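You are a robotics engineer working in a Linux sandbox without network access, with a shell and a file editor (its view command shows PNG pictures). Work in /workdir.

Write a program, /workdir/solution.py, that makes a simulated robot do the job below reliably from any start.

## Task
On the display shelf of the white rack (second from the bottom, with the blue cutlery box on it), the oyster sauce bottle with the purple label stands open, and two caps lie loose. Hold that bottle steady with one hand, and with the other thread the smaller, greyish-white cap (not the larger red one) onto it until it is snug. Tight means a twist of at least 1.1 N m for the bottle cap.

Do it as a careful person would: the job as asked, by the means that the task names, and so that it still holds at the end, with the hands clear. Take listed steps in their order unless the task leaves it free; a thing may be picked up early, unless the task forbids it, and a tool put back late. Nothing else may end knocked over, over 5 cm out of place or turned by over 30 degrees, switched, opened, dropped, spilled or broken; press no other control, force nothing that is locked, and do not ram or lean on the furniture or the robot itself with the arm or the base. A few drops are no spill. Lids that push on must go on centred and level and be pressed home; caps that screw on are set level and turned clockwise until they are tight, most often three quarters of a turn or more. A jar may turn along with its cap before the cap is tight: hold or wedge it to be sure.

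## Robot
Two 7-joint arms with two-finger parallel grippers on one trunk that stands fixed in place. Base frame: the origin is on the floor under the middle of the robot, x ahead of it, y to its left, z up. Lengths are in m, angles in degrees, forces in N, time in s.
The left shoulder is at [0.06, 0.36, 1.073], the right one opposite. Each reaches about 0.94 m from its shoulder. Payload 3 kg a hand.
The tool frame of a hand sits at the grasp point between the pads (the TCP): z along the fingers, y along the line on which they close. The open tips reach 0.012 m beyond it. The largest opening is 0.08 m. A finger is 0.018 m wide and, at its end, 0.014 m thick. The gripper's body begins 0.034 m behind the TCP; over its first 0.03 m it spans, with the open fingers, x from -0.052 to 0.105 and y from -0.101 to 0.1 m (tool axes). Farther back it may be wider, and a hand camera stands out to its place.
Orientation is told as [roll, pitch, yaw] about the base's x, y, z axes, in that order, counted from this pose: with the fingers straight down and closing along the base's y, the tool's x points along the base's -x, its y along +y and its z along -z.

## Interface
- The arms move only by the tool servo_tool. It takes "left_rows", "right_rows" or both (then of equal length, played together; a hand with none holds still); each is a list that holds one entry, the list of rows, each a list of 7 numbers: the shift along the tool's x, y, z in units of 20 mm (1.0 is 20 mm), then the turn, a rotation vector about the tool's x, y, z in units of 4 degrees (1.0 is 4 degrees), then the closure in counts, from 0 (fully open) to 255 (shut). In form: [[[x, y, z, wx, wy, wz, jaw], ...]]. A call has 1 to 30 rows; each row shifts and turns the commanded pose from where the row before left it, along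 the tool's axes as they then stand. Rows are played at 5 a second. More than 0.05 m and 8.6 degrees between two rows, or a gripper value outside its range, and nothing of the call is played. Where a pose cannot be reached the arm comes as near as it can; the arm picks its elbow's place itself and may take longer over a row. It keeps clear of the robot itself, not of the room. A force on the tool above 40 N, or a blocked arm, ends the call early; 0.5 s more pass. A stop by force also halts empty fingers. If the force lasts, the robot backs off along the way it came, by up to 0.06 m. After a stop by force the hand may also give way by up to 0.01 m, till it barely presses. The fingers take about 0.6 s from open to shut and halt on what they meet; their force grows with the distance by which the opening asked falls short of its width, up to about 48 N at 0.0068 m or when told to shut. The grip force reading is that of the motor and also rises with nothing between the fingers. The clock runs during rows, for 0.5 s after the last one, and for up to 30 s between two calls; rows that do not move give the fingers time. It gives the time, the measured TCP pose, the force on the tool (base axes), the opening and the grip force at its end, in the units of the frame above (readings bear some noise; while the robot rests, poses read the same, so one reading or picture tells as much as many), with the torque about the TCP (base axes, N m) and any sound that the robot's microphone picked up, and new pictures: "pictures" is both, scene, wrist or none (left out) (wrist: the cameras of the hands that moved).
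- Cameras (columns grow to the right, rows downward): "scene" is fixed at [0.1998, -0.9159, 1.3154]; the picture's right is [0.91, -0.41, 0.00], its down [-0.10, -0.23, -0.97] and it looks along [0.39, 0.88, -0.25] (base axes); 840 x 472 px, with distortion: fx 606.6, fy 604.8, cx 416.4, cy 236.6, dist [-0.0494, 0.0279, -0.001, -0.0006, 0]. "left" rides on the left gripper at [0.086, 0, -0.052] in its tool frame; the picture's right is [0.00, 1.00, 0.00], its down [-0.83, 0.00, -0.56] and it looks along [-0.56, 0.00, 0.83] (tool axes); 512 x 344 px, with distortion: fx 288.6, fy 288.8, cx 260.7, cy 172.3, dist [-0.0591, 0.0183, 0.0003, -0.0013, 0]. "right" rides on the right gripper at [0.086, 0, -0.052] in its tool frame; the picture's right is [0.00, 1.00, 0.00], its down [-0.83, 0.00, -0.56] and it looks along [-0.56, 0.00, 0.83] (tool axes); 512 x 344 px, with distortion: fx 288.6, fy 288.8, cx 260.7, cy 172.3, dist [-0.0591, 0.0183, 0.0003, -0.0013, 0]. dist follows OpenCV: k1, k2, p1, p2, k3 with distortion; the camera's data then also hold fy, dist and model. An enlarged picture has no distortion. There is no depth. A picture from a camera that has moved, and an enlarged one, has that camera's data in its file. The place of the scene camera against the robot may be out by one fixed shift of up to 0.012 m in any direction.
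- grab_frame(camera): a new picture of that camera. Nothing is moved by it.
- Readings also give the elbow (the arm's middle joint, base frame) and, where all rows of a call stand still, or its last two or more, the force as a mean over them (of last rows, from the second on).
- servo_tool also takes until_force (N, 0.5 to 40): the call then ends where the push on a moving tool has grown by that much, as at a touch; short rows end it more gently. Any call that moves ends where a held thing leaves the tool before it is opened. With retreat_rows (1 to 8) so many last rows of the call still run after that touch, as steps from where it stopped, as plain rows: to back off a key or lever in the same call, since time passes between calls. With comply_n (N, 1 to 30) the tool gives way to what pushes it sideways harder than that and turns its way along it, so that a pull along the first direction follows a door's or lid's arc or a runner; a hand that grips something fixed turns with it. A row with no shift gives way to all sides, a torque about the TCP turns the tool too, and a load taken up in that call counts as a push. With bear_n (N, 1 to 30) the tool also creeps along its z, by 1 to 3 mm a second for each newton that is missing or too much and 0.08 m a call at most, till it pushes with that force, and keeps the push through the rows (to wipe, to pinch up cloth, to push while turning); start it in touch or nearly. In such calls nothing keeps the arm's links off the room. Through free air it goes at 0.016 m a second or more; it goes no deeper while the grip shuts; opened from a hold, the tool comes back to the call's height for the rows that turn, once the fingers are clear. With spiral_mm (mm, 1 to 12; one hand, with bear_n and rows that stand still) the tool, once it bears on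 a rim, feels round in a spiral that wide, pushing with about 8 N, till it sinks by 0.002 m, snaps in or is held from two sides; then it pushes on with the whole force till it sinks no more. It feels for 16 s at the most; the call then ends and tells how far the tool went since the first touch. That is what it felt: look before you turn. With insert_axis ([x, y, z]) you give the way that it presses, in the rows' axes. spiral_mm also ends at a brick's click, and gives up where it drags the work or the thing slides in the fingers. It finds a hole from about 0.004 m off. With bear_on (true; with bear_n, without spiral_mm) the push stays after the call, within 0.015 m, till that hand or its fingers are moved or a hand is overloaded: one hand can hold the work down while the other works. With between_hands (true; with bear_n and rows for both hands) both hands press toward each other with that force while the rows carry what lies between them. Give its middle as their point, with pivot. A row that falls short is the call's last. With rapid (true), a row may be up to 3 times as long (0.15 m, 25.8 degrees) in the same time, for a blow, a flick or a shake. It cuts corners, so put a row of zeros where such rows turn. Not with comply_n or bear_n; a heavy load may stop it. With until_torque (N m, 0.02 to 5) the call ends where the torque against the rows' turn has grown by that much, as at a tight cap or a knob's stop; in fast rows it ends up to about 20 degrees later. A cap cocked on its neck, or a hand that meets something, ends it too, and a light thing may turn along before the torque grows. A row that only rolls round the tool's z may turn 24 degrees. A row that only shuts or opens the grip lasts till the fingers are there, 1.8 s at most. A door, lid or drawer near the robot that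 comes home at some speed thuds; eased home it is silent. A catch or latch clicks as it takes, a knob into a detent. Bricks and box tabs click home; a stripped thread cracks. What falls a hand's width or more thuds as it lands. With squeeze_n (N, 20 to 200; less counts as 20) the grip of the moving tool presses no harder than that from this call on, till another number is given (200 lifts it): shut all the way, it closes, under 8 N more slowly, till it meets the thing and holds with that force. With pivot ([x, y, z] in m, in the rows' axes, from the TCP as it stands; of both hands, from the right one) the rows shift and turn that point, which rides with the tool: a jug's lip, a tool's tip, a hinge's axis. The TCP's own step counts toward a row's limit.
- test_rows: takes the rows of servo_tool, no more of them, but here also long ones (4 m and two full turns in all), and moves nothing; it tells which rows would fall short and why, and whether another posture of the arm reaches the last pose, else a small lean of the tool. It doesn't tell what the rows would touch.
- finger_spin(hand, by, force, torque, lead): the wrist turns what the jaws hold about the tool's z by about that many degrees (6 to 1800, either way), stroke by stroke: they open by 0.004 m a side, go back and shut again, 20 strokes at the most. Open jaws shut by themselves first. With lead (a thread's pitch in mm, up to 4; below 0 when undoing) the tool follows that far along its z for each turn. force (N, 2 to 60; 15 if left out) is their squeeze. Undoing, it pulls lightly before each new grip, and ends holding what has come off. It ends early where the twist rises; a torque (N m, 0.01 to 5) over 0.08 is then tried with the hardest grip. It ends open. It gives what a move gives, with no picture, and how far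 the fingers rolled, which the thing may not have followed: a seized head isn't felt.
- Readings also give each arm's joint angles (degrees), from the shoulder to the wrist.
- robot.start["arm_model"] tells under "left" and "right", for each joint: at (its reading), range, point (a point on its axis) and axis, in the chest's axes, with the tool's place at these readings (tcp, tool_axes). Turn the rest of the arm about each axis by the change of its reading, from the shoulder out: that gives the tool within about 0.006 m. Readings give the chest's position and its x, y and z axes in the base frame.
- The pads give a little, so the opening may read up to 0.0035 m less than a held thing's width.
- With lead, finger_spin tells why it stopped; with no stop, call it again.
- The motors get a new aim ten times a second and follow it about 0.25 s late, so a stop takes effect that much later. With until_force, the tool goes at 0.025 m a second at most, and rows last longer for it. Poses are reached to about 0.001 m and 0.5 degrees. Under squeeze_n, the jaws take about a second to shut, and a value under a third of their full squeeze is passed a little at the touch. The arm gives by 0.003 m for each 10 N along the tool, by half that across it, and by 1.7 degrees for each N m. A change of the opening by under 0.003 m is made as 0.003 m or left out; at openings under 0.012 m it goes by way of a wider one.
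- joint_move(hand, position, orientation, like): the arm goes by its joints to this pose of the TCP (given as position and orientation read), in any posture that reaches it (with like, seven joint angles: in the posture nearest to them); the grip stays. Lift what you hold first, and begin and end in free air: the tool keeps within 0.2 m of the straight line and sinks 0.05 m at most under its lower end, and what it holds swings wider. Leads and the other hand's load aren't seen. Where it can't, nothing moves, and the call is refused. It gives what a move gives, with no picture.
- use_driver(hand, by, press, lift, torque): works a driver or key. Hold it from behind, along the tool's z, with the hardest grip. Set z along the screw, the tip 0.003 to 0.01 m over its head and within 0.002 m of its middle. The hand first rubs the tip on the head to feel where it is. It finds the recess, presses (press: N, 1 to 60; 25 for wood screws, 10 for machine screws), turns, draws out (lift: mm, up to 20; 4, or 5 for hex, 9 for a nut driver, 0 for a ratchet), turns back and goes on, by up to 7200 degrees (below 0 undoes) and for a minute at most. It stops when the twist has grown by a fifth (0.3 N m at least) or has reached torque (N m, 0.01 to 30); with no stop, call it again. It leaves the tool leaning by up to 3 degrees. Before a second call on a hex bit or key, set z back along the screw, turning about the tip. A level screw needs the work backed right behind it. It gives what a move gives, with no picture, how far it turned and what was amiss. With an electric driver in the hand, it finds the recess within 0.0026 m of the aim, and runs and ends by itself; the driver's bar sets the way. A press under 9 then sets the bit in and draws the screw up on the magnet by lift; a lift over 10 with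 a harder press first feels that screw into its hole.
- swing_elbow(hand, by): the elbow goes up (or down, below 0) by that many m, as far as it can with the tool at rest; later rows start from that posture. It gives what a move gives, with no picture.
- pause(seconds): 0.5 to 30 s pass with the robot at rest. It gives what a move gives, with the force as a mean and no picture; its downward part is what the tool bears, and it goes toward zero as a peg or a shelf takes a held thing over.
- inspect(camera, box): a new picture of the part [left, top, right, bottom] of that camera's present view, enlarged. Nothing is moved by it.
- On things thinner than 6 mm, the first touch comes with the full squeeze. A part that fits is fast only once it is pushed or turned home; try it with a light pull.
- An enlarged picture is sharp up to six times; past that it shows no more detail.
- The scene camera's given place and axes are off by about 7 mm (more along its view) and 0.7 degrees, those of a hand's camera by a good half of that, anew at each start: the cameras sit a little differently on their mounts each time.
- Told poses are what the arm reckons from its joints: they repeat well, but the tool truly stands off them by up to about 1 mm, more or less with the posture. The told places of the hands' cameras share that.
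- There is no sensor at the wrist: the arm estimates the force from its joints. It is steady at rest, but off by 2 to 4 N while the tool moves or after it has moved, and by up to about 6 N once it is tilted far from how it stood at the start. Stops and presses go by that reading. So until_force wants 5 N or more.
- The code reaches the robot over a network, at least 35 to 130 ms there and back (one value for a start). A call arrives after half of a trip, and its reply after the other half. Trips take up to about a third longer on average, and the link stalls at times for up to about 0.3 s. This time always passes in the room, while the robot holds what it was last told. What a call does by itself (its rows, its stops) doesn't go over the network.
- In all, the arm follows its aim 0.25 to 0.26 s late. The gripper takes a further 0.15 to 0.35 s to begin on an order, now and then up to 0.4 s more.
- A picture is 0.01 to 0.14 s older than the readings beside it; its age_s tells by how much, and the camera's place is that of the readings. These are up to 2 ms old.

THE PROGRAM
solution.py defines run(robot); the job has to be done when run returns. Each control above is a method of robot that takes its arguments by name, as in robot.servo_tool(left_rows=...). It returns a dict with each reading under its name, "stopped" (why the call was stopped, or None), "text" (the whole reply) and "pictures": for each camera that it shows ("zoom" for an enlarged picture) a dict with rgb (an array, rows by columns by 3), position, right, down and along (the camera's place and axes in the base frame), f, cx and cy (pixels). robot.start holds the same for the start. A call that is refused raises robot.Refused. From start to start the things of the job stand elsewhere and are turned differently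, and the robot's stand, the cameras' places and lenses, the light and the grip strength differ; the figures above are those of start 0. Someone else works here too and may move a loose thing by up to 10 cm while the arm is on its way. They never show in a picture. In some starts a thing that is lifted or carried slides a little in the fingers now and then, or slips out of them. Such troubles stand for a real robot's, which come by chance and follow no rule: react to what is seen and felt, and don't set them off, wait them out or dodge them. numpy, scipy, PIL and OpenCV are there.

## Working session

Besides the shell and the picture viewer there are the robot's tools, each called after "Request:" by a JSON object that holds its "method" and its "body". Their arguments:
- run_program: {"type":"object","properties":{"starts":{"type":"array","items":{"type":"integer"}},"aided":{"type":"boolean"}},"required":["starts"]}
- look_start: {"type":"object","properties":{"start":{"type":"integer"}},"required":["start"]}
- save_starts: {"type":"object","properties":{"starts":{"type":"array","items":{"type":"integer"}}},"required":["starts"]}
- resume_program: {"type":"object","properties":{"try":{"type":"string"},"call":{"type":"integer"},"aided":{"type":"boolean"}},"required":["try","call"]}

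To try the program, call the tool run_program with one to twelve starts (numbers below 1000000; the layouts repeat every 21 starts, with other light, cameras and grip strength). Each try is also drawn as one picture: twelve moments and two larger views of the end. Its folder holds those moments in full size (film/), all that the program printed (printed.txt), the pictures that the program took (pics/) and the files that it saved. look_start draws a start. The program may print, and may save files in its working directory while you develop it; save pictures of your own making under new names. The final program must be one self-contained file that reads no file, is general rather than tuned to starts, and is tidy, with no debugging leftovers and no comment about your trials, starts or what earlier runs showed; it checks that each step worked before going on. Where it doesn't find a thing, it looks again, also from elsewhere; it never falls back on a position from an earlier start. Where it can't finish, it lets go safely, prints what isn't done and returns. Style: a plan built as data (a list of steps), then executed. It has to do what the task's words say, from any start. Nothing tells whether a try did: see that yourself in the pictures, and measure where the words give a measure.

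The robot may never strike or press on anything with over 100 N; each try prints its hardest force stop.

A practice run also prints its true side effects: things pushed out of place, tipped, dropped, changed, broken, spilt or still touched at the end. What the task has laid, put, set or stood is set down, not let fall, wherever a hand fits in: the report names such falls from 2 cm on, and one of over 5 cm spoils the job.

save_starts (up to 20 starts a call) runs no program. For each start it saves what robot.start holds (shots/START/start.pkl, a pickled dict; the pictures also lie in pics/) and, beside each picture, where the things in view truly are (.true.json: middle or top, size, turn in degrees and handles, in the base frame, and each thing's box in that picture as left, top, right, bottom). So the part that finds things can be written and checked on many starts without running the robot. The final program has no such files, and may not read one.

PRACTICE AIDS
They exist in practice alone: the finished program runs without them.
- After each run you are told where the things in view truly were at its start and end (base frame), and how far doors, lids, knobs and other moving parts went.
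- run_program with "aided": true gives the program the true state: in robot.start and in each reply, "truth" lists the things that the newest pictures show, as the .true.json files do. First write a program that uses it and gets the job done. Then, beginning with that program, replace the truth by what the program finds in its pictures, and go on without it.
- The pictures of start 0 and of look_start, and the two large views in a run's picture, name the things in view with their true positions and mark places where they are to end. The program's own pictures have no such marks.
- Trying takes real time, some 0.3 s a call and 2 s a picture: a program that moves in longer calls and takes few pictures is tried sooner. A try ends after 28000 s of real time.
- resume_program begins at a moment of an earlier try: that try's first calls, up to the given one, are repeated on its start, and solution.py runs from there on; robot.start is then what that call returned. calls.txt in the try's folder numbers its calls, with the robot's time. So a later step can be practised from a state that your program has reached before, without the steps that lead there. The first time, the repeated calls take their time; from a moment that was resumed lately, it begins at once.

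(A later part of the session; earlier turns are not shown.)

```bash
cd /workdir; cat src/a_geom.py
```

```text
"""Screws the small grey cap onto the open oyster sauce bottle on the display shelf.

The shelf above leaves no room for an upright hand over the bottle. So one hand (the
worker) brings the bottle out by its neck and gives it to the other (the holder), which
holds it steady while the worker fetches the cap and screws it on. Then the worker takes
the bottle back and stands it where it stood.
"""
from types import SimpleNamespace

import cv2
import numpy as np
from scipy import ndimage, optimize
from scipy.spatial.transform import Rotation

# ---------------------------------------------------------------- sizes (m)
SHELF_Z = 0.800          # top of the display shelf
BEAM_FOOT_Z = 0.750      # lower edge of its front beam
CEILING_Z = 1.186        # lower edge of the next shelf
BAY_WIDTH = 1.12         # between the front posts
BAY_DEPTH = 0.49
BOTTLE_RADIUS, BOTTLE_HEIGHT = 0.027, 0.181
NECK_GRIP = 0.170        # heights on the bottle at which the hands take it
BODY_GRIP = 0.060
CAP_RADIUS, CAP_HEIGHT = 0.019, 0.014
PAD_AHEAD = 0.003        # the middle of the pads lies this far beyond the TCP
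FULL_GAP = 0.08

X, Y, UP = np.eye(3)
OTHER = {"left": "right", "right": "left"}


class Trouble(Exception):
    """A step did not work and cannot be made good."""


# ---------------------------------------------------------------- poses
def turn(axis, degrees):
    """Rotation matrices about x, y or z (axis 0, 1 or 2) for an array of angles."""
    angle = np.radians(degrees)
    i, j = (axis + 1) % 3, (axis + 2) % 3
    out = np.zeros(np.shape(angle) + (3, 3))
    out[..., axis, axis] = 1
    out[..., i, i] = out[..., j, j] = np.cos(angle)
    out[..., j, i] = np.sin(angle)
    out[..., i, j] = -out[..., j, i]
    return out


def apply(rot, vec):
    return (rot @ np.asarray(vec, float)[..., None])[..., 0]


def transposed(rot):
    return np.swapaxes(rot, -1, -2)


def unit(vec):
    return vec / np.linalg.norm(vec, axis=-1, keepdims=True)


def wrap(degrees):
    return (degrees + 180) % 360 - 180


def rotvec(rot):
    return Rotation.from_matrix(rot.reshape(-1, 3, 3)).as_rotvec().reshape(rot.shape[:-1])


def from_rotvec(vec):
    return Rotation.from_rotvec(vec.reshape(-1, 3)).as_matrix().reshape(vec.shape + (3,))


def heading_of(yaw):
    return turn(2, yaw)[..., 0]


def bearing(vec):
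    return np.degrees(np.arctan2(vec[..., 1], vec[..., 0]))


def aimed(yaw, dip):
    """Tool axes with the fingers pointing along yaw and dip degrees down, camera on top."""
    return turn(2, yaw) @ turn(1, dip) @ np.array([[0.0, 0, 1], [0, -1, 0], [1, 0, 0]])


FINGERS_DOWN = np.diag([-1.0, 1, -1])


def axes_of(orientation):
    roll, pitch, yaw = orientation
    return turn(2, yaw) @ turn(1, pitch) @ turn(0, roll) @ FINGERS_DOWN


def orientation_of(axes):
    rot = axes @ FINGERS_DOWN
    yaw = bearing(rot[:, 0]) if np.hypot(rot[0, 0], rot[1, 0]) > 1e-6 else 0.0
    rest = turn(2, -yaw) @ rot
    roll, pitch = np.degrees([np.arctan2(-rest[1, 2], rest[1, 1]), np.arctan2(-rest[2, 0], rest[0, 0])])
    return [float(roll), float(pitch), float(yaw)]


def sweep(poses, step=0.02, swing=5.0):
    """Poses (place, axes) in small steps along straight legs; the first pose is left out."""
    out = []
    for (p0, r0), (p1, r1) in zip(poses, poses[1:]):
        spin = rotvec(transposed(r0) @ r1)
        size = max(np.linalg.norm(p1 - p0, axis=-1).max() / step,
                   np.degrees(np.linalg.norm(spin, axis=-1).max()) / swing)
        count = max(1, int(np.ceil(size)))
        out += [(p0 + (p1 - p0) * t, r0 @ from_rotvec(spin * t)) for t in np.arange(1, count + 1) / count]
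    return out


# ---------------------------------------------------------------- the arms
UPPER_ARM = np.array([0.0825, 0, 0.316])
FOREARM = np.array([-0.0825, 0, 0.384])
WRIST_OFFSET, HAND_LENGTH = 0.088, 0.207
STRAIGHT_ELBOW = np.degrees(np.arctan(0.0825 / 0.316) + np.arctan(0.0825 / 0.384))

# Balls that cover an arm, as link, x, y, z, radius.
BALLS = np.array(
    [(1, 0, 0, 0, .07), (1, 0, .07, 0, .062), (1, 0, 0, .08, .062), (1, 0, 0, .16, .06),
     (2, -.0825, 0, -.09, .06), (2, -.04, .03, -.04, .06), (2, 0, .06, 0, .06),
     (3, 0, 0, 0, .058), (3, 0, -.06, 0, .06), (3, -.065, -.025, .04, .06), (3, -.0825, 0, .1, .06),
     (4, 0, 0, -.22, .06), (4, 0, .04, -.17, .05), (4, 0, .075, -.12, .038), (4, 0, .085, -.07, .042),
     (4, 0, .08, 0, .054), (4, 0, .03, 0, .054),
     (5, 0, 0, 0, .056), (5, -.045, 0, -.01, .05), (5, -.088, 0, -.04, .052), (5, -.088, 0, .02, .048),
     (6, 0, 0, -.135, .048), (6, 0, -.066, -.125, .028), (6, 0, .065, -.115, .022),
     (6, .098, 0, -.069, .026), (6, .06, 0, -.09, .014), (6, -.036, 0, -.056, .021)]
    + [(6, 0, y, z, .026) for y in np.linspace(-.079, .079, 6) for z in (-.058, -.08)]
    + [(6, 0, y, -.018, .012) for y in (-.052, .052)])
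BALL_LINK, BALL_RADIUS = BALLS[:, 0].astype(int), BALLS[:, 4]
BALL_SLACK = np.where(BALL_LINK == 6, 0.008, 0.0)   # the hand's way is known better than the arm's


class Arm:
    """Kinematics of one arm. Postures are arrays of seven joint readings in degrees."""

    def __init__(self, hand, start):
        model = start["arm_model"][hand]
        self.hand = hand
        self.mirror = 1 if hand == "right" else -1
        self.shoulder = np.array(start["chest position"]) + model["point"][0]
        self.low, self.high = np.array(model["range"]).T

    def links(self, q):
        """Origins and axes of the seven links; the last is the tool."""
        q = np.asarray(q, float)
        rots = []
        for k in range(7):
            joint = turn(1, q[..., k]) if k % 2 else turn(2, self.mirror * q[..., k])
            rots.append(rots[-1] @ joint if rots else joint)
        elbow = self.shoulder + rots[2] @ UPPER_ARM
        wrist = elbow + rots[3] @ FOREARM
        tcp = wrist - WRIST_OFFSET * rots[5][..., 0] + HAND_LENGTH * rots[6][..., 2]
        shoulder = np.broadcast_to(self.shoulder, elbow.shape)
        return np.stack([shoulder, shoulder, elbow, elbow, wrist, wrist, tcp], -2), np.stack(rots, -3)

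    def tool(self, q):
        origins, rots = self.links(q)
        return origins[..., 6, :], rots[..., 6, :, :]

    def balls(self, q):
        origins, rots = self.links(q)
        return origins[..., BALL_LINK, :] + apply(rots[..., BALL_LINK, :, :], BALLS[:, 1:4])

    def postures(self, places, axes, spacing=10.0):
        """All postures for these tool poses, and for each the number of its pose."""
        last = np.arange(self.low[6] + 4, self.high[6], spacing)
        which = np.repeat(np.arange(len(places)), len(last))
        q7 = np.tile(last, len(places))
        r6 = axes[which] @ turn(2, -self.mirror * q7)
        wrist = places[which] - HAND_LENGTH * r6[..., 2] + WRIST_OFFSET * r6[..., 0]
        back = apply(transposed(r6), self.shoulder - wrist)
        a, b = np.linalg.norm(UPPER_ARM), np.linalg.norm(FOREARM)
        found = []
        with np.errstate(invalid="ignore"):
            q4 = STRAIGHT_ELBOW + np.degrees(np.arccos(((back ** 2).sum(-1) - a * a - b * b) / (2 * a * b)))
            seen = -(turn(1, -q4) @ UPPER_ARM + FOREARM)
            spread = np.arccos(seen[:, 2] / np.hypot(back[:, 0], back[:, 2]))
            for wrist_side in (1, -1):
                q6 = wrap(np.degrees(np.arctan2(-back[:, 0], back[:, 2]) + wrist_side * spread) - 90) + 90
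                q5 = wrap(np.where(seen[:, 0] < 0, 180, 0) - bearing(apply(turn(1, q6), back)))
                r3 = r6 @ turn(1, -q6) @ turn(2, -q5) @ turn(1, -q4)
                for side in (1, -1):
                    q1 = bearing(side * r3[:, :, 2])
                    q2 = side * np.degrees(np.arccos(r3[:, 2, 2]))
                    q3 = bearing(side * r3[:, 2, :] * [-1, 1, 1])
                    m = self.mirror
                    found.append(np.stack([m * q1, q2, m * q3, q4, m * q5, q6, q7], -1))
        q, which = np.concatenate(found), np.tile(which, 4)
        good = ((q > self.low) & (q < self.high)).all(-1)
        return q[good], which[good]

    def follow(self, q, poses):
        """The postures that the servo goes through along these poses, and its worst miss."""
        q = np.array(q, float)
        trail, miss = [q], 0.0
        sign = np.where(np.arange(7) % 2, 1, self.mirror)[:, None]
        for place, axes in poses:
            for _ in range(3):
                origins, rots = self.links(q)
                tcp = origins[..., 6, :]
                error = np.concatenate([place - tcp, rotvec(axes @ transposed(rots[..., 6, :, :]))], -1)
                pins = np.stack([rots[..., k, :, 1 if k % 2 else 2] for k in range(7)], -2) * sign
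                pivots = origins[..., [0, 0, 0, 3, 4, 4, 6], :]
                rates = np.concatenate([np.cross(pins, tcp[..., None, :] - pivots), pins], -1)
                push = np.linalg.solve(transposed(rates) @ rates + 1e-5 * np.eye(6), error[..., None])
                q = q + np.clip(np.degrees(rates @ push)[..., 0], -30, 30)
            miss = np.maximum(miss, np.linalg.norm(error, axis=-1))
            trail.append(q)
        return np.stack(trail, -2), miss

    def ease(self, q):
        """How far postures are from joint stops and full stretch: 1 is ample, 0 is at the limit."""
        stops = np.minimum(q - self.low, self.high - q).min(-1)
        return np.minimum(stops / 14, (q[..., 3] - STRAIGHT_ELBOW) / 22)
```

```bash
cd /workdir; cat src/b_plan.py
```

```text
# ---------------------------------------------------------------- the room
BOTTLE_BALLS = np.array([(.027, .03), (.06, .029), (.09, .028), (.12, .024), (.145, .021), (.168, .02)])
AMPLE = 0.04             # clearance that counts as ample
LEAST = 0.2              # lowest score of a way that may be taken


def corner_distance(a, b):
    """Signed distance from the region where both a and b are below zero."""
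    return np.hypot(np.maximum(a, 0), np.maximum(b, 0)) + np.minimum(np.maximum(a, b), 0)


def bottle_balls(foot):
    return np.asarray(foot)[..., None, :] + BOTTLE_BALLS[:, :1] * UP, BOTTLE_BALLS[:, 1]


def joined(*groups):
    return np.concatenate([g[0] for g in groups]), np.concatenate([g[1] for g in groups])


def apart(centres, radii, group):
    """Clearance between balls (any leading axes) and one group of balls."""
    others, sizes = group
    square = (centres ** 2).sum(-1)[..., None] + (others ** 2).sum(-1) - 2 * centres @ others.T
    return ((np.sqrt(np.maximum(square, 0)) - sizes).min(-1) - radii).min(-1)


class Rack:
    """The rack's frame: u runs into the shelf, v to the left from the inside of the left post."""

    CELL = 0.01
    GRID_LOW = np.array([-0.1, -BAY_WIDTH, SHELF_Z])
    GRID_SHAPE = (60, 112, 39)

    def __init__(self, yaw, front, left):
        self.yaw = yaw
        self.axes = turn(2, yaw)
        self.origin = self.axes @ [front, left, 0]
        self.clutter = np.ones(self.GRID_SHAPE)     # distance from the other things on the shelf
        self.passage = np.ones(self.GRID_SHAPE[:2])   # room round a bottle that is carried low

    def local(self, points):
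        return (points - self.origin) @ self.axes

    def world(self, points):
        return np.asarray(points, float) @ self.axes.T + self.origin

    def cells(self):
        return self.GRID_LOW + (np.stack(np.indices(self.GRID_SHAPE), -1) + 0.5) * self.CELL

    def fill(self, taken, cap):
        self.clutter = (ndimage.distance_transform_edt(~taken) - 0.5) * self.CELL
        spots = self.cells()[:, :, 0]
        from_cap = np.linalg.norm((spots - self.local(cap))[..., :2], axis=-1) - CAP_RADIUS
        self.passage = np.minimum.reduce([self.clutter.min(-1), from_cap, -spots[..., 1]]) - BOTTLE_RADIUS

    def sample(self, field, points):
        index = (self.local(points) - self.GRID_LOW) / self.CELL - 0.5
        return ndimage.map_coordinates(field, np.moveaxis(index, -1, 0)[:field.ndim], order=1, mode="nearest")

    def from_clutter(self, points):
        return self.sample(self.clutter, points)

    def way_out(self):
        """For each place on the shelf, how far the bottle has to go to leave it."""
        cost = self.CELL * np.where(self.passage > 0.018, 1, np.where(self.passage > 0.008, 2, 12))
        goal = self.cells()[:, :, 0, 0] < OVER_EDGE - 0.03
        left = np.where(goal, 0, 9.0)
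        for _ in range(sum(left.shape)):
            straight = ndimage.minimum_filter(left, footprint=[[0, 1, 0], [1, 0, 1], [0, 1, 0]]) + cost
            left = np.minimum.reduce([left, straight, ndimage.minimum_filter(left, 3) + 1.41 * cost])
        return left

    def from_frame(self, points):
        """Distance from the rack, taken as a wall with one open bay, and from the robot's stand."""
        u, v, z = np.moveaxis(self.local(points), -1, 0)
        inside = np.minimum.reduce([z - SHELF_Z, CEILING_Z - z, -v, v + BAY_WIDTH])
        x, y = points[..., 0], points[..., 1]
        return np.minimum.reduce([corner_distance(-u, inside), BAY_DEPTH - u,
                                  corner_distance(x - 0.21, z - 0.74), corner_distance(x + 0.04, np.abs(y) - 0.13)])

    def clearance(self, centres, radii):
        return (np.minimum(self.from_frame(centres), self.from_clutter(centres)) - radii).min(-1)


# ---------------------------------------------------------------- choosing the ways
STAND_OFF = 0.10         # a hand starts its straight run at the bottle from this far
OVER_EDGE = -0.04
LIFT = 0.015             # the bottle is carried just over the shelf
HOVER = 0.062            # height of the TCP over the mouth while the hand looks at it
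CAP_GRIP_Z = SHELF_Z + 0.0145


def neck_pose(foot, yaw, dip):
    axes = aimed(yaw, dip)
    return foot + NECK_GRIP * UP - PAD_AHEAD * axes[..., 2], axes


def cap_pose(cap, axes):
    return cap * [1, 1, 0] + CAP_GRIP_Z * UP - PAD_AHEAD * axes[..., 2] * [1, 1, 0], axes


def backed(pose, by):
    """The pose drawn back level, against the way that its fingers point."""
    place, axes = pose
    return place - by * unit(axes[..., 2] * [1, 1, 0]), axes


def raised(pose, by):
    return pose[0] + np.asarray(by)[..., None] * UP, pose[1]


def best_few(scores, count, kinds=None):
    """The numbers of the best usable entries, at most two of each kind."""
    chosen, used = [], {}
    for i in np.argsort(-scores):
        if scores[i] < LEAST or len(chosen) == count:
            break
        kind = i if kinds is None else kinds[i]
        if used.get(kind, 0) < 2:
            used[kind] = used.get(kind, 0) + 1
            chosen.append(i)
    return np.array(chosen, int)


def grid(*values):
    return [g.ravel() for g in np.meshgrid(*values, indexing="ij")]


class Planner:
    """Finds postures and ways that keep clear of the rack, the things on it and the other arm."""

    def __init__(self, arms, rack):
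        self.arms, self.rack = arms, rack

    def body(self, hand, q):
        return self.arms[hand].balls(q), BALL_RADIUS

    def score(self, hand, q, avoid=None):
        """Scores of postures: 1 and more is ample room all round, 0 is touching or at a stop."""
        arm = self.arms[hand]
        centres = arm.balls(q)
        room = self.rack.clearance(centres[..., 4:, :], BALL_RADIUS[4:] - BALL_SLACK[4:])
        if avoid is not None:
            room = np.minimum(room, apart(centres, BALL_RADIUS, avoid))
        trunk = arm.shoulder + np.array([0, -0.12, -0.24])[:, None] * UP, np.array([0.11, 0.07, 0.09])
        room = np.minimum(room, apart(centres[..., 15:, :], BALL_RADIUS[15:], trunk))
        return np.minimum(room / AMPLE, arm.ease(q))

    def run(self, hand, q, poses, avoid=None):
        """Follows poses from postures q; gives the postures on the way and the way's score."""
        trail, miss = self.arms[hand].follow(q, sweep(poses))
        scores = np.minimum(self.score(hand, trail, avoid), 1.5)
        haste = np.abs(np.diff(trail, axis=-2)).max((-1, -2))
        worst = np.minimum(scores.min(-1), (24 - haste) / 12)
        return trail, np.where(miss < 0.002, np.minimum(worst, 1) + 0.1 * scores.mean(-1), -1.0)

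    def options(self, hand, pose, count, avoid=None, spacing=10.0):
        """The best postures for a row of poses, and the number of the pose of each."""
        q, which = self.arms[hand].postures(*pose, spacing)
        front = np.abs(q[:, 0]) < 115
        q, which = q[front], which[front]
        if len(q):
            keep = best_few(np.minimum(self.score(hand, q, avoid), 1.2) - 0.0005 * np.abs(q[:, 2]), count, which)
            q, which = q[keep], which[keep]
        return q, which

    def station(self, hand, q, spot, dip, avoid):
        """The nearest good posture for looking into the bay from about this spot of the rack's frame."""
        back, aside, lean = grid([0, 0.04, 0.08], [0, -0.04, 0.04, -0.08, 0.08, -0.14, 0.14], [0, -6, 6])
        places = spot + np.column_stack([-back, aside, 0 * back]) @ self.rack.axes.T
        axes = aimed(self.rack.yaw - 25 * (places @ self.rack.axes[:, 1]), dip + lean) @ turn(2, 180)
        options, which = self.arms[hand].postures(places, axes)
        if not len(options):
            return None
        scores = self.score(hand, options, avoid)
        cost = (2 * back + 2 * np.abs(aside) + 0.01 * np.abs(lean))[which] + 0.0015 * np.abs(options - q).sum(-1)
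        best = np.where(scores > 0.6, np.minimum(scores, 1) - cost - 0.002 * np.abs(options[:, 2]), -9).argmax()
        return options[best] if scores[best] > 0.6 else None

    def extend(self, hand, ways, feet, yaws, count, to_go=0.0):
        """Adds one leg to each way of carrying the bottle and keeps the best."""
        starts = np.array([w.poses[-1][0] for w in ways]), np.array([w.poses[-1][1] for w in ways])
        ends = neck_pose(feet, yaws, np.array([w.dip for w in ways]))
        trail, scores = self.run(hand, [w.trail[-1] for w in ways], [starts, ends])
        passed = np.array([w.foot for w in ways])[:, None]
        passed = passed + (feet[:, None] - passed) * np.linspace(0, 1, 16)[1:, None]
        gone = np.linalg.norm((passed - ways[0].home)[..., :2], axis=-1)
        cramped = max(0, 0.02 - self.rack.sample(self.rack.passage, ways[0].home[None])[0])
        room = self.rack.sample(self.rack.passage, passed) + cramped * np.maximum(0, 1 - gone / 0.08)
        room = np.where(self.rack.local(passed)[..., 0] < OVER_EDGE, 1, room)
        scores = np.minimum.reduce([scores, room.min(-1) / 0.025, [w.score for w in ways]])
        rank = 2 + np.minimum(scores, 0.9) + 0.15 * np.minimum(self.score(hand, trail[:, -1]), 1.5) - 1.5 * to_go
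        keep = best_few(np.where(scores > LEAST, rank, 0), count, [w.kind for w in ways])
        return [SimpleNamespace(**{**vars(ways[i]), "score": scores[i], "foot": feet[i], "yaw": yaws[i],
                                   "poses": ways[i].poses + [(ends[0][i], ends[1][i])],
                                   "trail": np.concatenate([ways[i].trail, trail[i, 1:]])}) for i in keep]

    def exits(self, hand, foot):
        """Ways to take the standing bottle by its neck and bring it upright over the shelf's edge."""
        arm, rack, rng = self.arms[hand], self.rack, np.random.default_rng(0)
        yaw, dip = grid(bearing(foot - arm.shoulder) + np.arange(-36, 61, 6) * arm.mirror, [0, 10, 20, 30, 40])
        pose = neck_pose(foot, yaw, dip)
        q, which = self.options(hand, pose, 260, spacing=6.0)
        ways = [SimpleNamespace(score=1.2, home=foot, foot=foot, yaw=yaw[n], dip=dip[n], kind=i,
                                poses=[(pose[0][n], pose[1][n])], trail=q[i][None]) for i, n in enumerate(which)]
        for back in (0, 0.045):
            if ways:
                yaws = np.array([w.yaw for w in ways])
                ways = self.extend(hand, ways, foot + LIFT * UP - back * heading_of(yaws), yaws, 200)
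        to_go = rack.way_out()
        out = []
        for _ in range(7):
            out += [w for w in ways if rack.local(w.foot)[0] < OVER_EDGE]
            ways = [w for w in ways if rack.local(w.foot)[0] >= OVER_EDGE]
            if not ways:
                break
            ways = ways * (600 // len(ways))
            now = np.array([w.foot for w in ways])
            tries = now[:, None] + heading_of(rng.uniform(0, 360, (len(now), 6))) * rng.uniform(0.05, 0.17, (len(now), 6, 1))
            left = rack.sample(to_go, tries)
            feet = tries[np.arange(len(now)), left.argmin(-1)]
            swing = np.linalg.norm(feet - now, axis=-1) * rng.uniform(-40, 300, len(now))
            ways = self.extend(hand, ways, feet, np.array([w.yaw for w in ways]) + arm.mirror * swing, 80,
                               left.min(-1))
        return sorted(out, key=lambda w: -min(w.score, 0.9) + 0.03 * len(w.poses))[:80]

    def carries(self, hand, exits, bench):
        """These ways, carried on till the bottle's foot is at the point bench; best first."""
        arm = self.arms[hand]
        n, swing = grid(np.arange(len(exits)), [10, 30, 50, 70])
        yaws = bearing(bench - arm.shoulder) + arm.mirror * swing
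        ways = self.extend(hand, [exits[i] for i in n], np.tile(bench, (len(n), 1)), yaws, 24)
        if not ways:
            return []
        end = np.array([w.poses[-1][0] for w in ways]), np.array([w.poses[-1][1] for w in ways])
        trail, scores = self.run(hand, [w.trail[-1] for w in ways], [end, backed(end, STAND_OFF)])
        for way, away, score in zip(ways, trail, scores):
            way.away, way.score = away, min(way.score, score)
        return sorted(ways, key=lambda w: -w.score)[:10]

    def retreat(self, hand, carry, avoid):
        """The best way for the open hand from the standing bottle's neck to outside the rack."""
        grip = carry.poses[0]
        clear = backed(grip, STAND_OFF)
        first, near = self.run(hand, carry.trail[0], [grip, clear], avoid)
        depth = (self.rack.local(clear[0])[0] + 0.08) / np.cos(np.radians(bearing(grip[1][:, 2]) - self.rack.yaw))
        later = [pose for pose in carry.poses[3:] if (pose[0] - clear[0]) @ grip[1][:, 2] < 0.03]
        ways = []
        for poses in [[backed(clear, np.clip(depth, 0.04, 0.6))]] + [later[k:] for k in range(len(later))]:
            trail, score = self.run(hand, first[-1], [clear] + poses, joined(avoid, bottle_balls(carry.home)))
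            ways.append(SimpleNamespace(score=min(score, near, 0.9) - 0.03 * len(poses), poses=poses, q=trail[-1]))
        return max(ways, key=lambda way: way.score)

    def holds(self, hand, bench):
        """Ways for a level hand to take the bottle's body at the bench, best first."""
        arm = self.arms[hand]
        yaw, roll = grid(bearing(bench - arm.shoulder) + arm.mirror * np.arange(10, 91, 10), [180])
        axes = aimed(yaw, 0 * yaw) @ turn(2, roll)
        place = bench + BODY_GRIP * UP - PAD_AHEAD * axes[..., 2]
        q, which = self.options(hand, (place, axes), 18)
        if not len(q):
            return []
        pose = place[which], axes[which]
        trail, scores = self.run(hand, q, [pose, backed(pose, STAND_OFF)])
        return [SimpleNamespace(score=scores[i], pose=(pose[0][i], pose[1][i]), q=q[i], away=trail[i], yaw=yaw[which[i]])
                for i in best_few(scores, 6, which)]

    def screwing(self, hand, bench, avoid):
        """The best posture for an upright hand over the mouth, with room to turn all round."""
        yaw = np.arange(0, 360, 30.0)
        place = np.tile(bench + (BOTTLE_HEIGHT + HOVER) * UP, (len(yaw), 1))
        axes = aimed(yaw, 90 + 0 * yaw)
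        q, which = self.options(hand, (place, axes), 24, avoid)
        if not len(q):
            return None
        trail, scores = self.run(hand, q, [(place[which], axes[which]), (place[which] - HOVER * UP, axes[which])], avoid)
        spun = np.repeat(trail[:, -1:], 12, 1)
        spun[..., 6] = np.linspace(-180, 90, 12)
        scores = np.minimum(scores, self.score(hand, spun, avoid).min(-1))
        scores = np.minimum(scores, 1) - 0.002 * np.abs(q[:, 2]) - 0.001 * np.abs(q[:, 6] + 45)
        i = scores.argmax()
        return SimpleNamespace(score=scores[i], q=q[i], pose=(place[which[i]], axes[which[i]])) if scores[i] > LEAST else None

    def cap_ways(self, hand, cap, dips, avoid=None, quarters=(0,)):
        """Ways from the cap to outside the rack, best first; the hand may turn by quarters over the cap."""
        arm = self.arms[hand]
        toward = bearing(cap - arm.shoulder)
        yaw, dip = grid(toward + (np.arange(0, 360, 20) if min(dips) == 90 else np.arange(-40, 41, 10)), dips)
        place, axes = cap_pose(cap, aimed(yaw, dip))
        q, which = self.options(hand, (place, axes), 40, avoid)
        if not len(q):
            return []
        n, out_yaw, quarter = grid(np.arange(len(q)), np.array([0, 0.5, 1]) * wrap(toward - self.rack.yaw), quarters)
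        grip = place[which[n]], axes[which[n]]
        over = raised(grip, 0.035)
        way = heading_of(out_yaw + self.rack.yaw)
        outside = over[0] - way * ((self.rack.local(cap)[0] + 0.13) / (way @ self.rack.axes[:, 0]))[:, None], over[1]
        poses = [grip, over, outside, raised(outside, 0.08)]
        trail, scores = self.run(hand, q[n], poses, avoid)
        if any(quarters):
            scores = np.minimum(scores, self.run(hand, q[n], [grip, (grip[0], grip[1] @ turn(2, quarter))], avoid)[1])
        scores = scores - 0.004 * (90 - dip[which[n]])
        return [SimpleNamespace(score=scores[i], poses=[(p[i], r[i]) for p, r in poses], q=trail[i, -1], quarter=quarter[i])
                for i in best_few(scores, 4, n)]

    def any_cap_ways(self, hand, cap, avoid=None):
        """Ways that centre the cap between the fingers; failing those, ways that can bring it nearer."""
        centring = self.cap_ways(hand, cap, [90], avoid, (-90, 90))
        if centring and centring[0].score > 0.4:
            return centring
        plain = self.cap_ways(hand, cap, [90], avoid) + self.cap_ways(hand, cap, [80, 70, 62], avoid)
        return sorted(plain, key=lambda way: -way.score)

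    def cap_move(self, hand, q, grip, avoid):
        """The best place near the shelf's edge to which the held cap can go, to be centred there."""
        here = self.rack.local(grip[0])
        best, best_score = None, LEAST
        for u, v in zip(*grid([0.035, 0.07], here[1] + np.arange(-0.12, 0.13, 0.04))):
            spot = self.rack.world([u, v, SHELF_Z])
            there = cap_pose(spot, grip[1])
            room = self.rack.from_clutter(np.linspace(grip[0], there[0], 12)).min() - CAP_RADIUS
            score = min(room / 0.03, self.run(hand, q, [grip, raised(grip, 0.02), raised(there, 0.02), there], avoid)[1])
            if score > best_score:
                score = min(score, max([way.score for way in self.cap_ways(hand, spot, [90], avoid, (-90, 90))], default=0))
            if score > best_score:
                best, best_score = spot, score
        return best

    def benches(self, holder):
        """Places in the air before the rack where the bottle's foot might be held."""
        x, y, z = grid(np.arange(0.30, 0.61, 0.05), np.arange(-0.3, 0.31, 0.1), [0.84, 0.92])
        points = np.stack([x, y, z], -1)
        u = self.rack.local(points)[:, 0]
        reach = [np.linalg.norm((points - self.arms[h].shoulder)[:, :2], axis=-1) for h in (holder, OTHER[holder])]
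        cost = np.abs(u + 0.2) + np.abs(reach[0] - 0.55) + np.abs(reach[1] - 0.6) + 0.3 * (z - SHELF_Z)
        return [points[i] for i in np.argsort(cost) if u[i] < -0.125]

    def teamwork(self, foot, cap):
        """Chooses the worker, the bench and the ways there."""
        best = None
        workers = []
        for hand in self.arms:
            caps = self.any_cap_ways(hand, cap)
            exits = self.exits(hand, foot) if caps else []
            if exits:
                ease = min(max(w.score for w in exits), caps[0].score, 1.0)
                workers.append((ease + 0.2 * (caps[0].quarter != 0), hand, exits, ease))
        for _, hand, exits, ease in sorted(workers, key=lambda w: -w[0]):
            for bench in self.benches(OTHER[hand])[:14]:
                if best and best.score > min(0.75, 0.85 * ease):
                    break
                team = self.team_at(hand, exits, cap, bench, best.score if best else LEAST)
                best = team or best
        return best

    def team_at(self, worker, exits, cap, bench, to_beat):
        holder = OTHER[worker]
        holds = [h for h in self.holds(holder, bench) if h.score > to_beat]
        carries = [c for c in self.carries(worker, exits, bench) if c.score > to_beat] if holds else []
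        pairs = []
        for hold in holds:
            waiting, holding = self.body(holder, hold.away[-1]), self.body(holder, hold.q)
            for carry in carries:
                room = min(apart(*self.body(worker, carry.trail), waiting).min(),
                           apart(*self.body(worker, carry.away), holding).min())
                pairs.append((min(hold.score, carry.score, room / AMPLE), hold, carry))
        tried, best = [], None
        for score, hold, carry in sorted(pairs, key=lambda p: -p[0]):
            if score <= to_beat or len(tried) == 2 or any(hold is h for h in tried):
                continue
            tried.append(hold)
            holding = self.body(holder, hold.q)
            screw = self.screwing(worker, bench, holding)
            caps = self.any_cap_ways(worker, cap, joined(holding, bottle_balls(bench))) if screw else []
            if caps and min(screw.score + 0.1, caps[0].score) > to_beat:
                to_beat = min(score, screw.score + 0.1, caps[0].score)
                best = SimpleNamespace(score=to_beat, worker=worker, holder=holder, bench=bench,
                                       hold=hold, carry=carry, screw=screw, cap=caps[0])
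        return best

    def route(self, hand, start, goal, avoid):
        """Postures from start to goal with straight, clear legs in joint space between them."""
        arm = self.arms[hand]
        ends = np.array([start, goal])
        at_ends = self.score(hand, ends, avoid) - 0.1

        def clear(a, b):
            q = np.linspace(a, b, int(np.abs(b - a).max() / 4) + 2)
            need = np.minimum((at_ends + np.abs(q[:, None] - ends).max(-1) / 80).min(-1), 0.75)
            return (self.score(hand, q, avoid) >= need).all()

        if clear(start, goal):
            return [start, goal]
        rng = np.random.default_rng(0)
        trees = [[(start, None)], [(goal, None)]]
        for attempt in range(3000):
            mine, theirs = trees[attempt % 2], trees[1 - attempt % 2]
            aim = start + (goal - start) * rng.random(7) + rng.normal(0, 15 + attempt / 30, 7)
            aim = np.clip(aim, arm.low + 15, arm.high - 15)
            near = min(mine, key=lambda node: np.abs(node[0] - aim).sum())
            new = near[0] + (aim - near[0]) * min(1, 40 / np.abs(aim - near[0]).max())
            if not clear(near[0], new):
                continue
            mine.append((new, near))
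            meet = min(theirs, key=lambda node: np.abs(node[0] - new).sum())
            if clear(new, meet[0]):
                halves = []
                for node in ((mine[-1], meet) if attempt % 2 == 0 else (meet, mine[-1])):
                    halves.append([])
                    while node:
                        halves[-1].append(node[0])
                        node = node[1]
                path, short = halves[0][::-1] + halves[1], [start]
                while len(path) > 1:
                    path = path[next(k for k in range(len(path) - 1, 0, -1) if k == 1 or clear(path[0], path[k])):]
                    short.append(path[0])
                return short
        return None
```

```bash
cd /workdir; cat src/c_see.py
```

```text
# ---------------------------------------------------------------- seeing
PAD_CORNER = np.array([0.0115, 0.048, -0.007])   # where an open finger's dark pad meets its white body
PAD_LENGTH = 0.014
TAG_HEIGHTS = (0.77, 1.217)    # heights at which the beams carry green price tags
POST_WIDTH = 0.04
CONE_HEIGHTS, CONE_RADII = (0.089, 0.155), (0.026, 0.016)   # the bottle's purple collar
MOUTH_RADIUS = 0.0157
TALLEST = 0.27                 # nothing on the shelf is taken to be taller
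CAP_TINT = 0.056               # how much more lilac the cap is than the shelf


def blurred(image, sigma):
    return cv2.GaussianBlur(image, (0, 0), sigma)


def mean_seen(values, axis=-1, least=0.5):
    """The mean of the values that are not NaN; NaN where fewer than that share is left."""
    seen = np.isfinite(values)
    count = seen.sum(axis)
    total = np.where(seen, values, 0).sum(axis)
    return np.where(count >= max(1, least * values.shape[axis]), total / np.maximum(count, 1), np.nan)


def climb(score, guess, reach, rounds, count=9):
    """Searches ever finer grids round guess for the best score; gives that place and its score."""
    best, reach = np.array(guess, float), np.array(reach, float)
    for _ in range(rounds):
        tries = best + np.stack(grid(*[np.linspace(-r, r, count) for r in reach]), -1)
        scores = np.nan_to_num(score(tries), nan=-1e9)
        best, reach, count = tries[scores.argmax()], reach * 2.6 / (count - 1), 7
    return best, scores.max()


class View:
    """One picture, its camera and the colour measures taken from it."""

    def __init__(self, picture, shift=(0, 0, 0), fingers=True):
        self.axes = np.stack([picture[k] for k in ("right", "down", "along")], -1)
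        self.place = np.array(picture["position"]) + self.axes @ shift
        self.focus = np.array([picture["f"], picture.get("fy", picture["f"])])
        self.centre = np.array([picture["cx"], picture["cy"]])
        self.dist = np.array(picture.get("dist", np.zeros(5)), float)
        self.fingers = fingers
        self.rgb = picture["rgb"].astype(np.float32)
        red, green, blue = np.moveaxis(blurred(self.rgb, 0.8), -1, 0)
        light = (red + green + blue) / 3 + 12
        self.light = np.log(light)
        self.redder, self.bluer = (red - green) / light, (blue - green) / light
        self.lilac = 0.9 * self.bluer + 0.35 * self.redder
        self.purple = np.clip(np.minimum(self.redder, self.bluer), 0.03, 0.22)
        self.tagged = (green > 0.9 * red) & (green - np.minimum(red, blue) > 0.33 * light) & (green > 1.1 * blue) & (green > 45)

    def pixels(self, points):
        x, y, z = np.moveaxis((points - self.place) @ self.axes, -1, 0)
        z = np.where(z > np.maximum(0.02, 0.6 * np.hypot(x, y)), z, np.nan)
        x, y = x / z, y / z
        k1, k2, p1, p2, _ = self.dist
        r2 = x * x + y * y
        bulge = 1 + k1 * r2 + k2 * r2 * r2
        return self.centre + self.focus * np.stack([x * bulge + 2 * p1 * x * y + p2 * (r2 + 2 * x * x),
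                                                    y * bulge + 2 * p2 * x * y + p1 * (r2 + 2 * y * y)], -1)

    def rays(self, pixels):
        flat = (np.asarray(pixels, float) - self.centre) / self.focus
        flat = cv2.undistortPoints(flat.reshape(-1, 1, 2), np.eye(3), self.dist)[:, 0]
        return np.column_stack([flat, np.ones(len(flat))]) @ self.axes.T

    def at(self, image, pixels):
        column, row = np.moveaxis(np.nan_to_num(pixels, nan=-9), -1, 0)
        return ndimage.map_coordinates(image, [row, column], order=1, cval=np.nan)

    def sample(self, image, points):
        """The image's values at these points of the room; NaN outside it and behind the open fingers."""
        pixels = self.pixels(points)
        values = self.at(image, pixels)
        if self.fingers:
            across, down = np.moveaxis((pixels - self.centre) / self.focus, -1, 0)
            values[(down > 0.24) & (np.abs(across) > 0.3) & (np.abs(across) < 0.45 + 1.1 * down)] = np.nan
        return values


def mount_shift(picture, pose):
    """How far a hand's camera sits off its told place, in its own axes, judged by the open fingers."""
    view = View(picture)
    edges = ([(t * UP, Y) for t in np.linspace(0.002, PAD_LENGTH - 0.002, 12)]
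             + [(-t * X, Y) for t in np.linspace(0.002, 0.012, 10)]
             + [(PAD_LENGTH * UP + t * Y, -np.sign(t) * UP) for t in (-0.003, -0.002, -0.001, 0.001, 0.0015, 0.002)])
    points, lighter = np.array([np.array([PAD_CORNER + p, way]) * [1, side, 1]
                                for p, way in edges for side in (1, -1)]).swapaxes(0, 1) @ pose[1].T

    def contrast(tries, width):
        moved = pose[0] + points - (tries @ view.axes.T)[:, None]
        light, dark = [view.at(view.light, view.pixels(moved + w * lighter)) for w in (width, -width)]
        return np.nan_to_num(np.minimum(light - dark, 1.0), nan=0.4).mean(-1)

    shift, _ = climb(lambda tries: contrast(tries, 0.0015), [0, 0, 0], [0.01, 0.01, 0.017], 2, 21)
    shift, score = climb(lambda tries: contrast(tries, 0.0004), shift, [0.0015, 0.004, 0.004], 4, 13)
    return shift if score > 0.3 else np.zeros(3)


def find_yaw(views):
    """The way that the rack's depth runs, from the long level edges of its shelves."""
    x, y = np.meshgrid(np.arange(0.1, 1.3, 0.003), np.arange(-1.0, 1.0, 0.003), indexing="ij")
    yaws = np.arange(-75, 75, 0.25)
    lined = np.zeros(len(yaws))
    for view in views:
        slope = np.stack(np.gradient(view.sample(view.light, np.stack([x, y, SHELF_Z + 0 * x], -1))), -1)
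        steep = np.nan_to_num(np.linalg.norm(slope, axis=-1)) > 0.03
        places, ways = np.column_stack([x[steep], y[steep]]), unit(slope[steep])
        for i, normal in enumerate(heading_of(yaws)[:, :2]):
            lined[i] += (np.bincount((places @ normal / 0.003 + 600).astype(int), (ways @ normal) ** 5) ** 2).sum()
    return yaws[ndimage.gaussian_filter1d(lined, 1.5).argmax()]


def find_front(views, yaw):
    """The distance of the rack's front, from the green and yellow price tags on its beams."""
    fronts = np.arange(0.25, 1.2, 0.002)[:, None]
    votes = np.zeros(len(fronts))
    for view in views:
        patches, _ = ndimage.label(ndimage.maximum_filter(view.tagged, 7))
        cut = np.concatenate([patches[0], patches[-1], patches[:, 0], patches[:, -1]])
        pixels = np.argwhere(view.tagged & ~np.isin(patches, cut))[:, ::-1]
        if len(pixels) > 20:
            rays = view.rays(pixels[::len(pixels) // 400 + 1])
            gap, ahead = fronts - heading_of(yaw) @ view.place, rays @ heading_of(yaw)
            length = np.hypot(ahead, rays[:, 2])
            for z in TAG_HEIGHTS:
                miss = (gap * rays[:, 2] - (z - view.place[2]) * ahead) / length
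                near = np.exp(-(miss / (0.008 + 0.016 * ahead / length)) ** 2)
                votes += np.where((gap > 0.05) & (ahead > 0), near, 0).mean(-1)
    return fronts[votes.argmax(), 0] if votes.max() > 0.6 else None


def find_left_post(views, yaw, front):
    """How far to the left the bay ends, from the slots in the two front posts."""
    z, v = np.meshgrid(np.arange(0.6, 1.3, 0.0025), np.arange(-1.4, 1.4, 0.0025), indexing="ij")
    spots = np.stack([front + 0 * v, v, z], -1) @ turn(2, yaw).T
    slotted = 0
    for view in views:
        face = view.sample(view.light, spots)
        plain = np.nan_to_num(face).astype(np.float32)
        slots = np.minimum(*[cv2.morphologyEx(plain, cv2.MORPH_BLACKHAT, np.ones(size)) for size in ((17, 1), (1, 5))])
        slots = np.where(np.isfinite(face), np.minimum(slots, 0.15), np.nan)
        slots = mean_seen(slots.reshape(-1, 20, slots.shape[1]), 1, 0.9)
        seen = np.isfinite(slots)
        slots = np.where(seen, ndimage.uniform_filter1d(np.nan_to_num(slots), 12), 9)
        lower = np.take_along_axis(np.sort(slots, 0), seen.sum(0)[None] // 3, 0)[0]
        slotted = slotted + np.where(seen.sum(0) >= 4, lower, 0)
    both = slotted + np.interp(v[0] - BAY_WIDTH - POST_WIDTH, v[0], slotted)
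    middle = v[0] - (BAY_WIDTH + POST_WIDTH) / 2
    both = np.where(np.abs(middle) < 0.6, both, 0)
    if DEBUG: print('   post',v[0, both.argmax()] - POST_WIDTH / 2,both.max(), np.sort(both[np.abs(v[0] - v[0, both.argmax()]) > 0.05])[-1])
    return v[0, both.argmax()] - POST_WIDTH / 2 if both.max() > 0.025 else None


def bottle_outline():
    """Points on the bottle's outline with their outward normals, in the axes sideways, toward the eye, up."""
    def arc(height, radius, angles):
        return heading_of(90 + angles) * radius + height * UP

    def flanks(heights, radii):
        return [(side * r * X + z * UP, side * X) for z, r in zip(heights, radii) for side in (1, -1)]

    share, front = np.linspace(0.06, 0.94, 12), np.linspace(-50, 50, 7)
    collar = flanks(np.interp(share, (0, 1), CONE_HEIGHTS), np.interp(share, (0, 1), CONE_RADII))
    for height, radius, way in zip(CONE_HEIGHTS, CONE_RADII, (-UP, UP)):
        collar += [(point, 1.3 * way) for point in arc(height, radius, front)]
    rim = [(point, (point - BOTTLE_HEIGHT * UP) / MOUTH_RADIUS + 0.5 * UP * abs(point[1]) / MOUTH_RADIUS)
           for point in arc(BOTTLE_HEIGHT, MOUTH_RADIUS, np.linspace(90, 270, 14))]
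    return np.array(collar), np.array(rim)


COLLAR_OUTLINE, RIM_OUTLINE = bottle_outline()


def outlines(view, mouths, ups, capped):
    """For bottles with these mouths and axes: each image that shows an outline, with its points and normals."""
    sideways = unit(np.cross(view.place - mouths, ups))
    axes = np.stack([sideways, np.cross(ups, sideways), ups + 0 * sideways], -2)
    feet = (mouths - BOTTLE_HEIGHT * ups)[..., None, :]
    parts = [(view.purple / 0.19, COLLAR_OUTLINE)] + [(-view.light / 0.8, RIM_OUTLINE)] * (not capped)
    return [(image, feet + outline[:, 0] @ axes, outline[:, 1] @ axes) for image, outline in parts]


def bottle_match(views, mouths, capped=False):
    """How well upright bottles with these mouths fit the pictures; 1 is a clear outline all round."""
    matches = []
    for view in views:
        reach = 0.002 + 0.008 * np.linalg.norm(view.place - mouths, axis=-1)[:, None, None]
        steps = [view.sample(image, points - reach * normals) - view.sample(image, points + reach * normals)
                 for image, points, normals in outlines(view, mouths, UP, capped)]
        matches.append(mean_seen(np.clip(np.concatenate(steps, -1), -0.3, 1), least=0.4))
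    return np.nan_to_num(mean_seen(np.array(matches), 0, 0.3))


def fit_bottle(views, mouth, height_doubt=0.0002, tilt_doubt=0.0002, capped=False):
    """The bottle's mouth and axis from the exact edges of its outline, given the mouth within a few mm."""
    doubts = np.array([0.02, 0.02, height_doubt, tilt_doubt, tilt_doubt])
    change = np.zeros(5)

    def placed(view, change):
        return outlines(view, mouth + change[:3], unit(UP + [*change[3:], 0]), capped)

    for reach in (0.006, 0.003, 0.002):
        edges = []
        for view in views:
            steps = np.linspace(-1, 1, 31) * (reach + 0.006 * np.linalg.norm(view.place - mouth))
            for image, points, normals in placed(view, change):
                profile = view.sample(image, points[:, None] + steps[:, None] * normals[:, None])
                fall = np.maximum(-np.gradient(np.nan_to_num(profile), axis=-1), 0) ** 2 + 1e-12
                edge = points + (fall @ steps / fall.sum(-1))[:, None] * normals
                pixels = view.pixels(edge)
                across = unit(view.pixels(edge + 0.001 * normals) - pixels)
                weight = np.clip(profile[:, :5].mean(-1) - profile[:, -5:].mean(-1), 0, 1) * np.isfinite(profile).all(-1)
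                edges.append((pixels, across * weight[:, None]))

        def misses(change):
            seen = [view.pixels(points) for view in views for _, points, _ in placed(view, change)]
            off = [((now - pixels) * across).sum(-1) for now, (pixels, across) in zip(seen, edges)]
            return np.nan_to_num(np.concatenate(off + [change / doubts]))

        change = optimize.least_squares(misses, change, x_scale=doubts, loss="soft_l1", f_scale=1.5, max_nfev=12).x
    return mouth + change[:3], unit(UP + [*change[3:], 0])


def find_mouth(views, mouths, capped=False):
    """Which of these places the upright bottle's mouth is at; None if it is at none of them."""
    collar = np.array([view.sample(view.purple, mouths - 0.04 * UP) for view in views])
    mouths = mouths[np.nan_to_num(mean_seen(collar, 0, 0.3)) > 0.12]
    matches = bottle_match(views, mouths, capped) if len(mouths) else np.zeros(1)
    return mouths[matches.argmax()] if matches.max() > 0.4 else None


def find_bottle(views, rack, capped=False):
    """The foot of the bottle that stands on the shelf, or None."""
    u, v = grid(np.arange(0, BAY_DEPTH, 0.003), np.arange(-BAY_WIDTH, 0, 0.003))
    mouth = find_mouth(views, rack.world(np.column_stack([u, v, SHELF_Z + BOTTLE_HEIGHT + 0 * u])), capped)
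    return None if mouth is None else fit_bottle(views, mouth, capped=capped)[0] * [1, 1, 0] + SHELF_Z * UP


def find_held_bottle(views, mouth, capped=False):
    """The mouth and axis of the bottle that a hand holds with its mouth at about this place, or None."""
    span = np.arange(-0.03, 0.031, 0.003)
    mouth = find_mouth(views, mouth + np.column_stack(grid(span, span, span[3:-3])), capped)
    return None if mouth is None else fit_bottle(views, mouth, 0.01, 0.1 if len(views) > 1 else 0.01, capped)


def plain_pixels(view, rack):
    """The pixels that are neither much darker than the shelf nor strongly coloured."""
    u, v = grid(np.arange(0.01, BAY_DEPTH, 0.02), np.arange(-BAY_WIDTH, 0, 0.02))
    shelf = view.pixels(rack.world(np.column_stack([u, v, SHELF_Z + 0 * u])))
    light, redder, bluer = [blurred(image, 1.2) - np.nanmedian(view.at(image, shelf))
                            for image in (view.light, view.redder, view.bluer)]
    return (np.abs(redder) < 0.13) & (bluer > -0.12) & (bluer < 0.26) & (light > -0.75)


def things_in(view, rack):
    """The pixels that show something other than bare shelf or wall."""
    tint = blurred(view.lilac, 1.6)
    tinted = tint - ndimage.median_filter(tint[:, ::4], (1, 25)).repeat(4, 1)[:, :tint.shape[1]] > 0.6 * CAP_TINT
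    edged = np.abs(np.gradient(blurred(view.light, 1.2), axis=1)) > 0.045
    things = (tinted | edged | ~plain_pixels(view, rack)).astype(np.uint8)
    return cv2.morphologyEx(cv2.morphologyEx(things, cv2.MORPH_CLOSE, np.ones((5, 9))), cv2.MORPH_OPEN, np.ones((5, 5)))


def find_clutter(views, rack, foot):
    """The cells of the bay that other things than the bottle may fill."""
    cells = rack.cells()
    points = rack.world(cells)
    seen, filled, other = np.zeros((3,) + rack.GRID_SHAPE)
    for view in views:
        eye = rack.local(view.place)
        entry = eye + (cells - eye) * (eye[0] / (eye[0] - cells[..., :1]))
        through_bay = (entry[..., 1] < -0.01) & (entry[..., 1] > 0.01 - BAY_WIDTH) & (entry[..., 2] < CEILING_Z - 0.01)
        thing = np.where(through_bay, view.sample(things_in(view, rack).astype(np.float32), points), np.nan)
        rays = unit(points - view.place)
        for centre, radius in zip(*bottle_balls(foot)):
            thing[(np.linalg.norm(np.cross(centre - view.place, rays), axis=-1) < radius + 0.016) & (thing > 0)] = 2
        seen, filled, other = seen + (thing >= 0), filled + (thing > 0.7), other + (np.abs(thing - 1) < 0.3)
    taken = (other > 0) & (seen - filled <= (seen >= 5)) & (cells[..., 0] > 0.01) & (cells[..., 2] < SHELF_Z + TALLEST)
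    taken &= np.linalg.norm((points - foot)[..., :2], axis=-1) > 0.04
    standing = ndimage.binary_opening(taken[:, :, :4].any(-1), np.ones((2, 2)))
    for level in (2, 1, 0):
        taken[:, :, level] |= taken[:, :, level + 1]
    return np.logical_and.accumulate(taken, -1) & standing[..., None]


def find_cap(views, rack, near=None):
    """The place of the grey cap on the shelf, or None. It is a disc more lilac than the shelf all round it."""
    cell = 0.003 if near is None else 0.0015
    low, high = ([-0.02, -BAY_WIDTH], [BAY_DEPTH, 0]) if near is None else rack.local(near)[:2] + [[-0.16], [0.16]]
    local = np.stack(np.meshgrid(*map(np.arange, low, high, [cell] * 2), SHELF_Z + CAP_HEIGHT / 2, indexing="ij"), -1)[:, :, 0]
    spots = rack.world(local)
    steps = np.arange(-round(0.04 / cell), round(0.04 / cell) + 1) * cell
    radius, angle = np.hypot(steps, steps[:, None]), np.arctan2(steps, steps[:, None])
    ring = (radius > CAP_RADIUS + 0.004) & (radius < CAP_RADIUS + 0.017)
    shapes = [radius < CAP_RADIUS] + [ring & (np.cos(angle - way) > 0.5) for way in np.arange(6) * np.pi / 3]
    votes = np.zeros(spots.shape[:2])
    for view in views:
        plain = ndimage.minimum_filter(plain_pixels(view, rack), 5).astype(np.float32)
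        plain = np.nan_to_num(view.sample(plain, spots)) * (local[..., 0] > 0.01)
        tint = np.nan_to_num(view.sample(view.lilac, spots))
        share, total = [np.array([cv2.filter2D(image, -1, shape / shape.sum(), borderType=cv2.BORDER_CONSTANT)
                                  for shape in shapes]) for image in (plain, plain * tint)]
        tints = np.where(share > 0.5, total / np.maximum(share, 0.5), np.nan)
        rises = np.where(share[0] > 0.75, tints[0] - tints[1:], np.nan) / CAP_TINT
        match = mean_seen(np.minimum(rises, 2.4 - rises), 0) - (np.fmax.reduce(rises) - np.fmin.reduce(rises)) / 2
        votes += np.nan_to_num(np.maximum(match, -0.2))
    votes = blurred(votes, 0.002 / cell)
    best = np.unravel_index(votes.argmax(), votes.shape)
    if DEBUG: print('   cap votes %.2f next %.2f of %d'%(votes[best],votes[np.linalg.norm(spots-spots[best],axis=-1)>.03].max(),len(views)))
    return spots[best] * [1, 1, 0] + SHELF_Z * UP if votes[best] > 0.3 + 0.1 * len(views) else None
DEBUG = True
```

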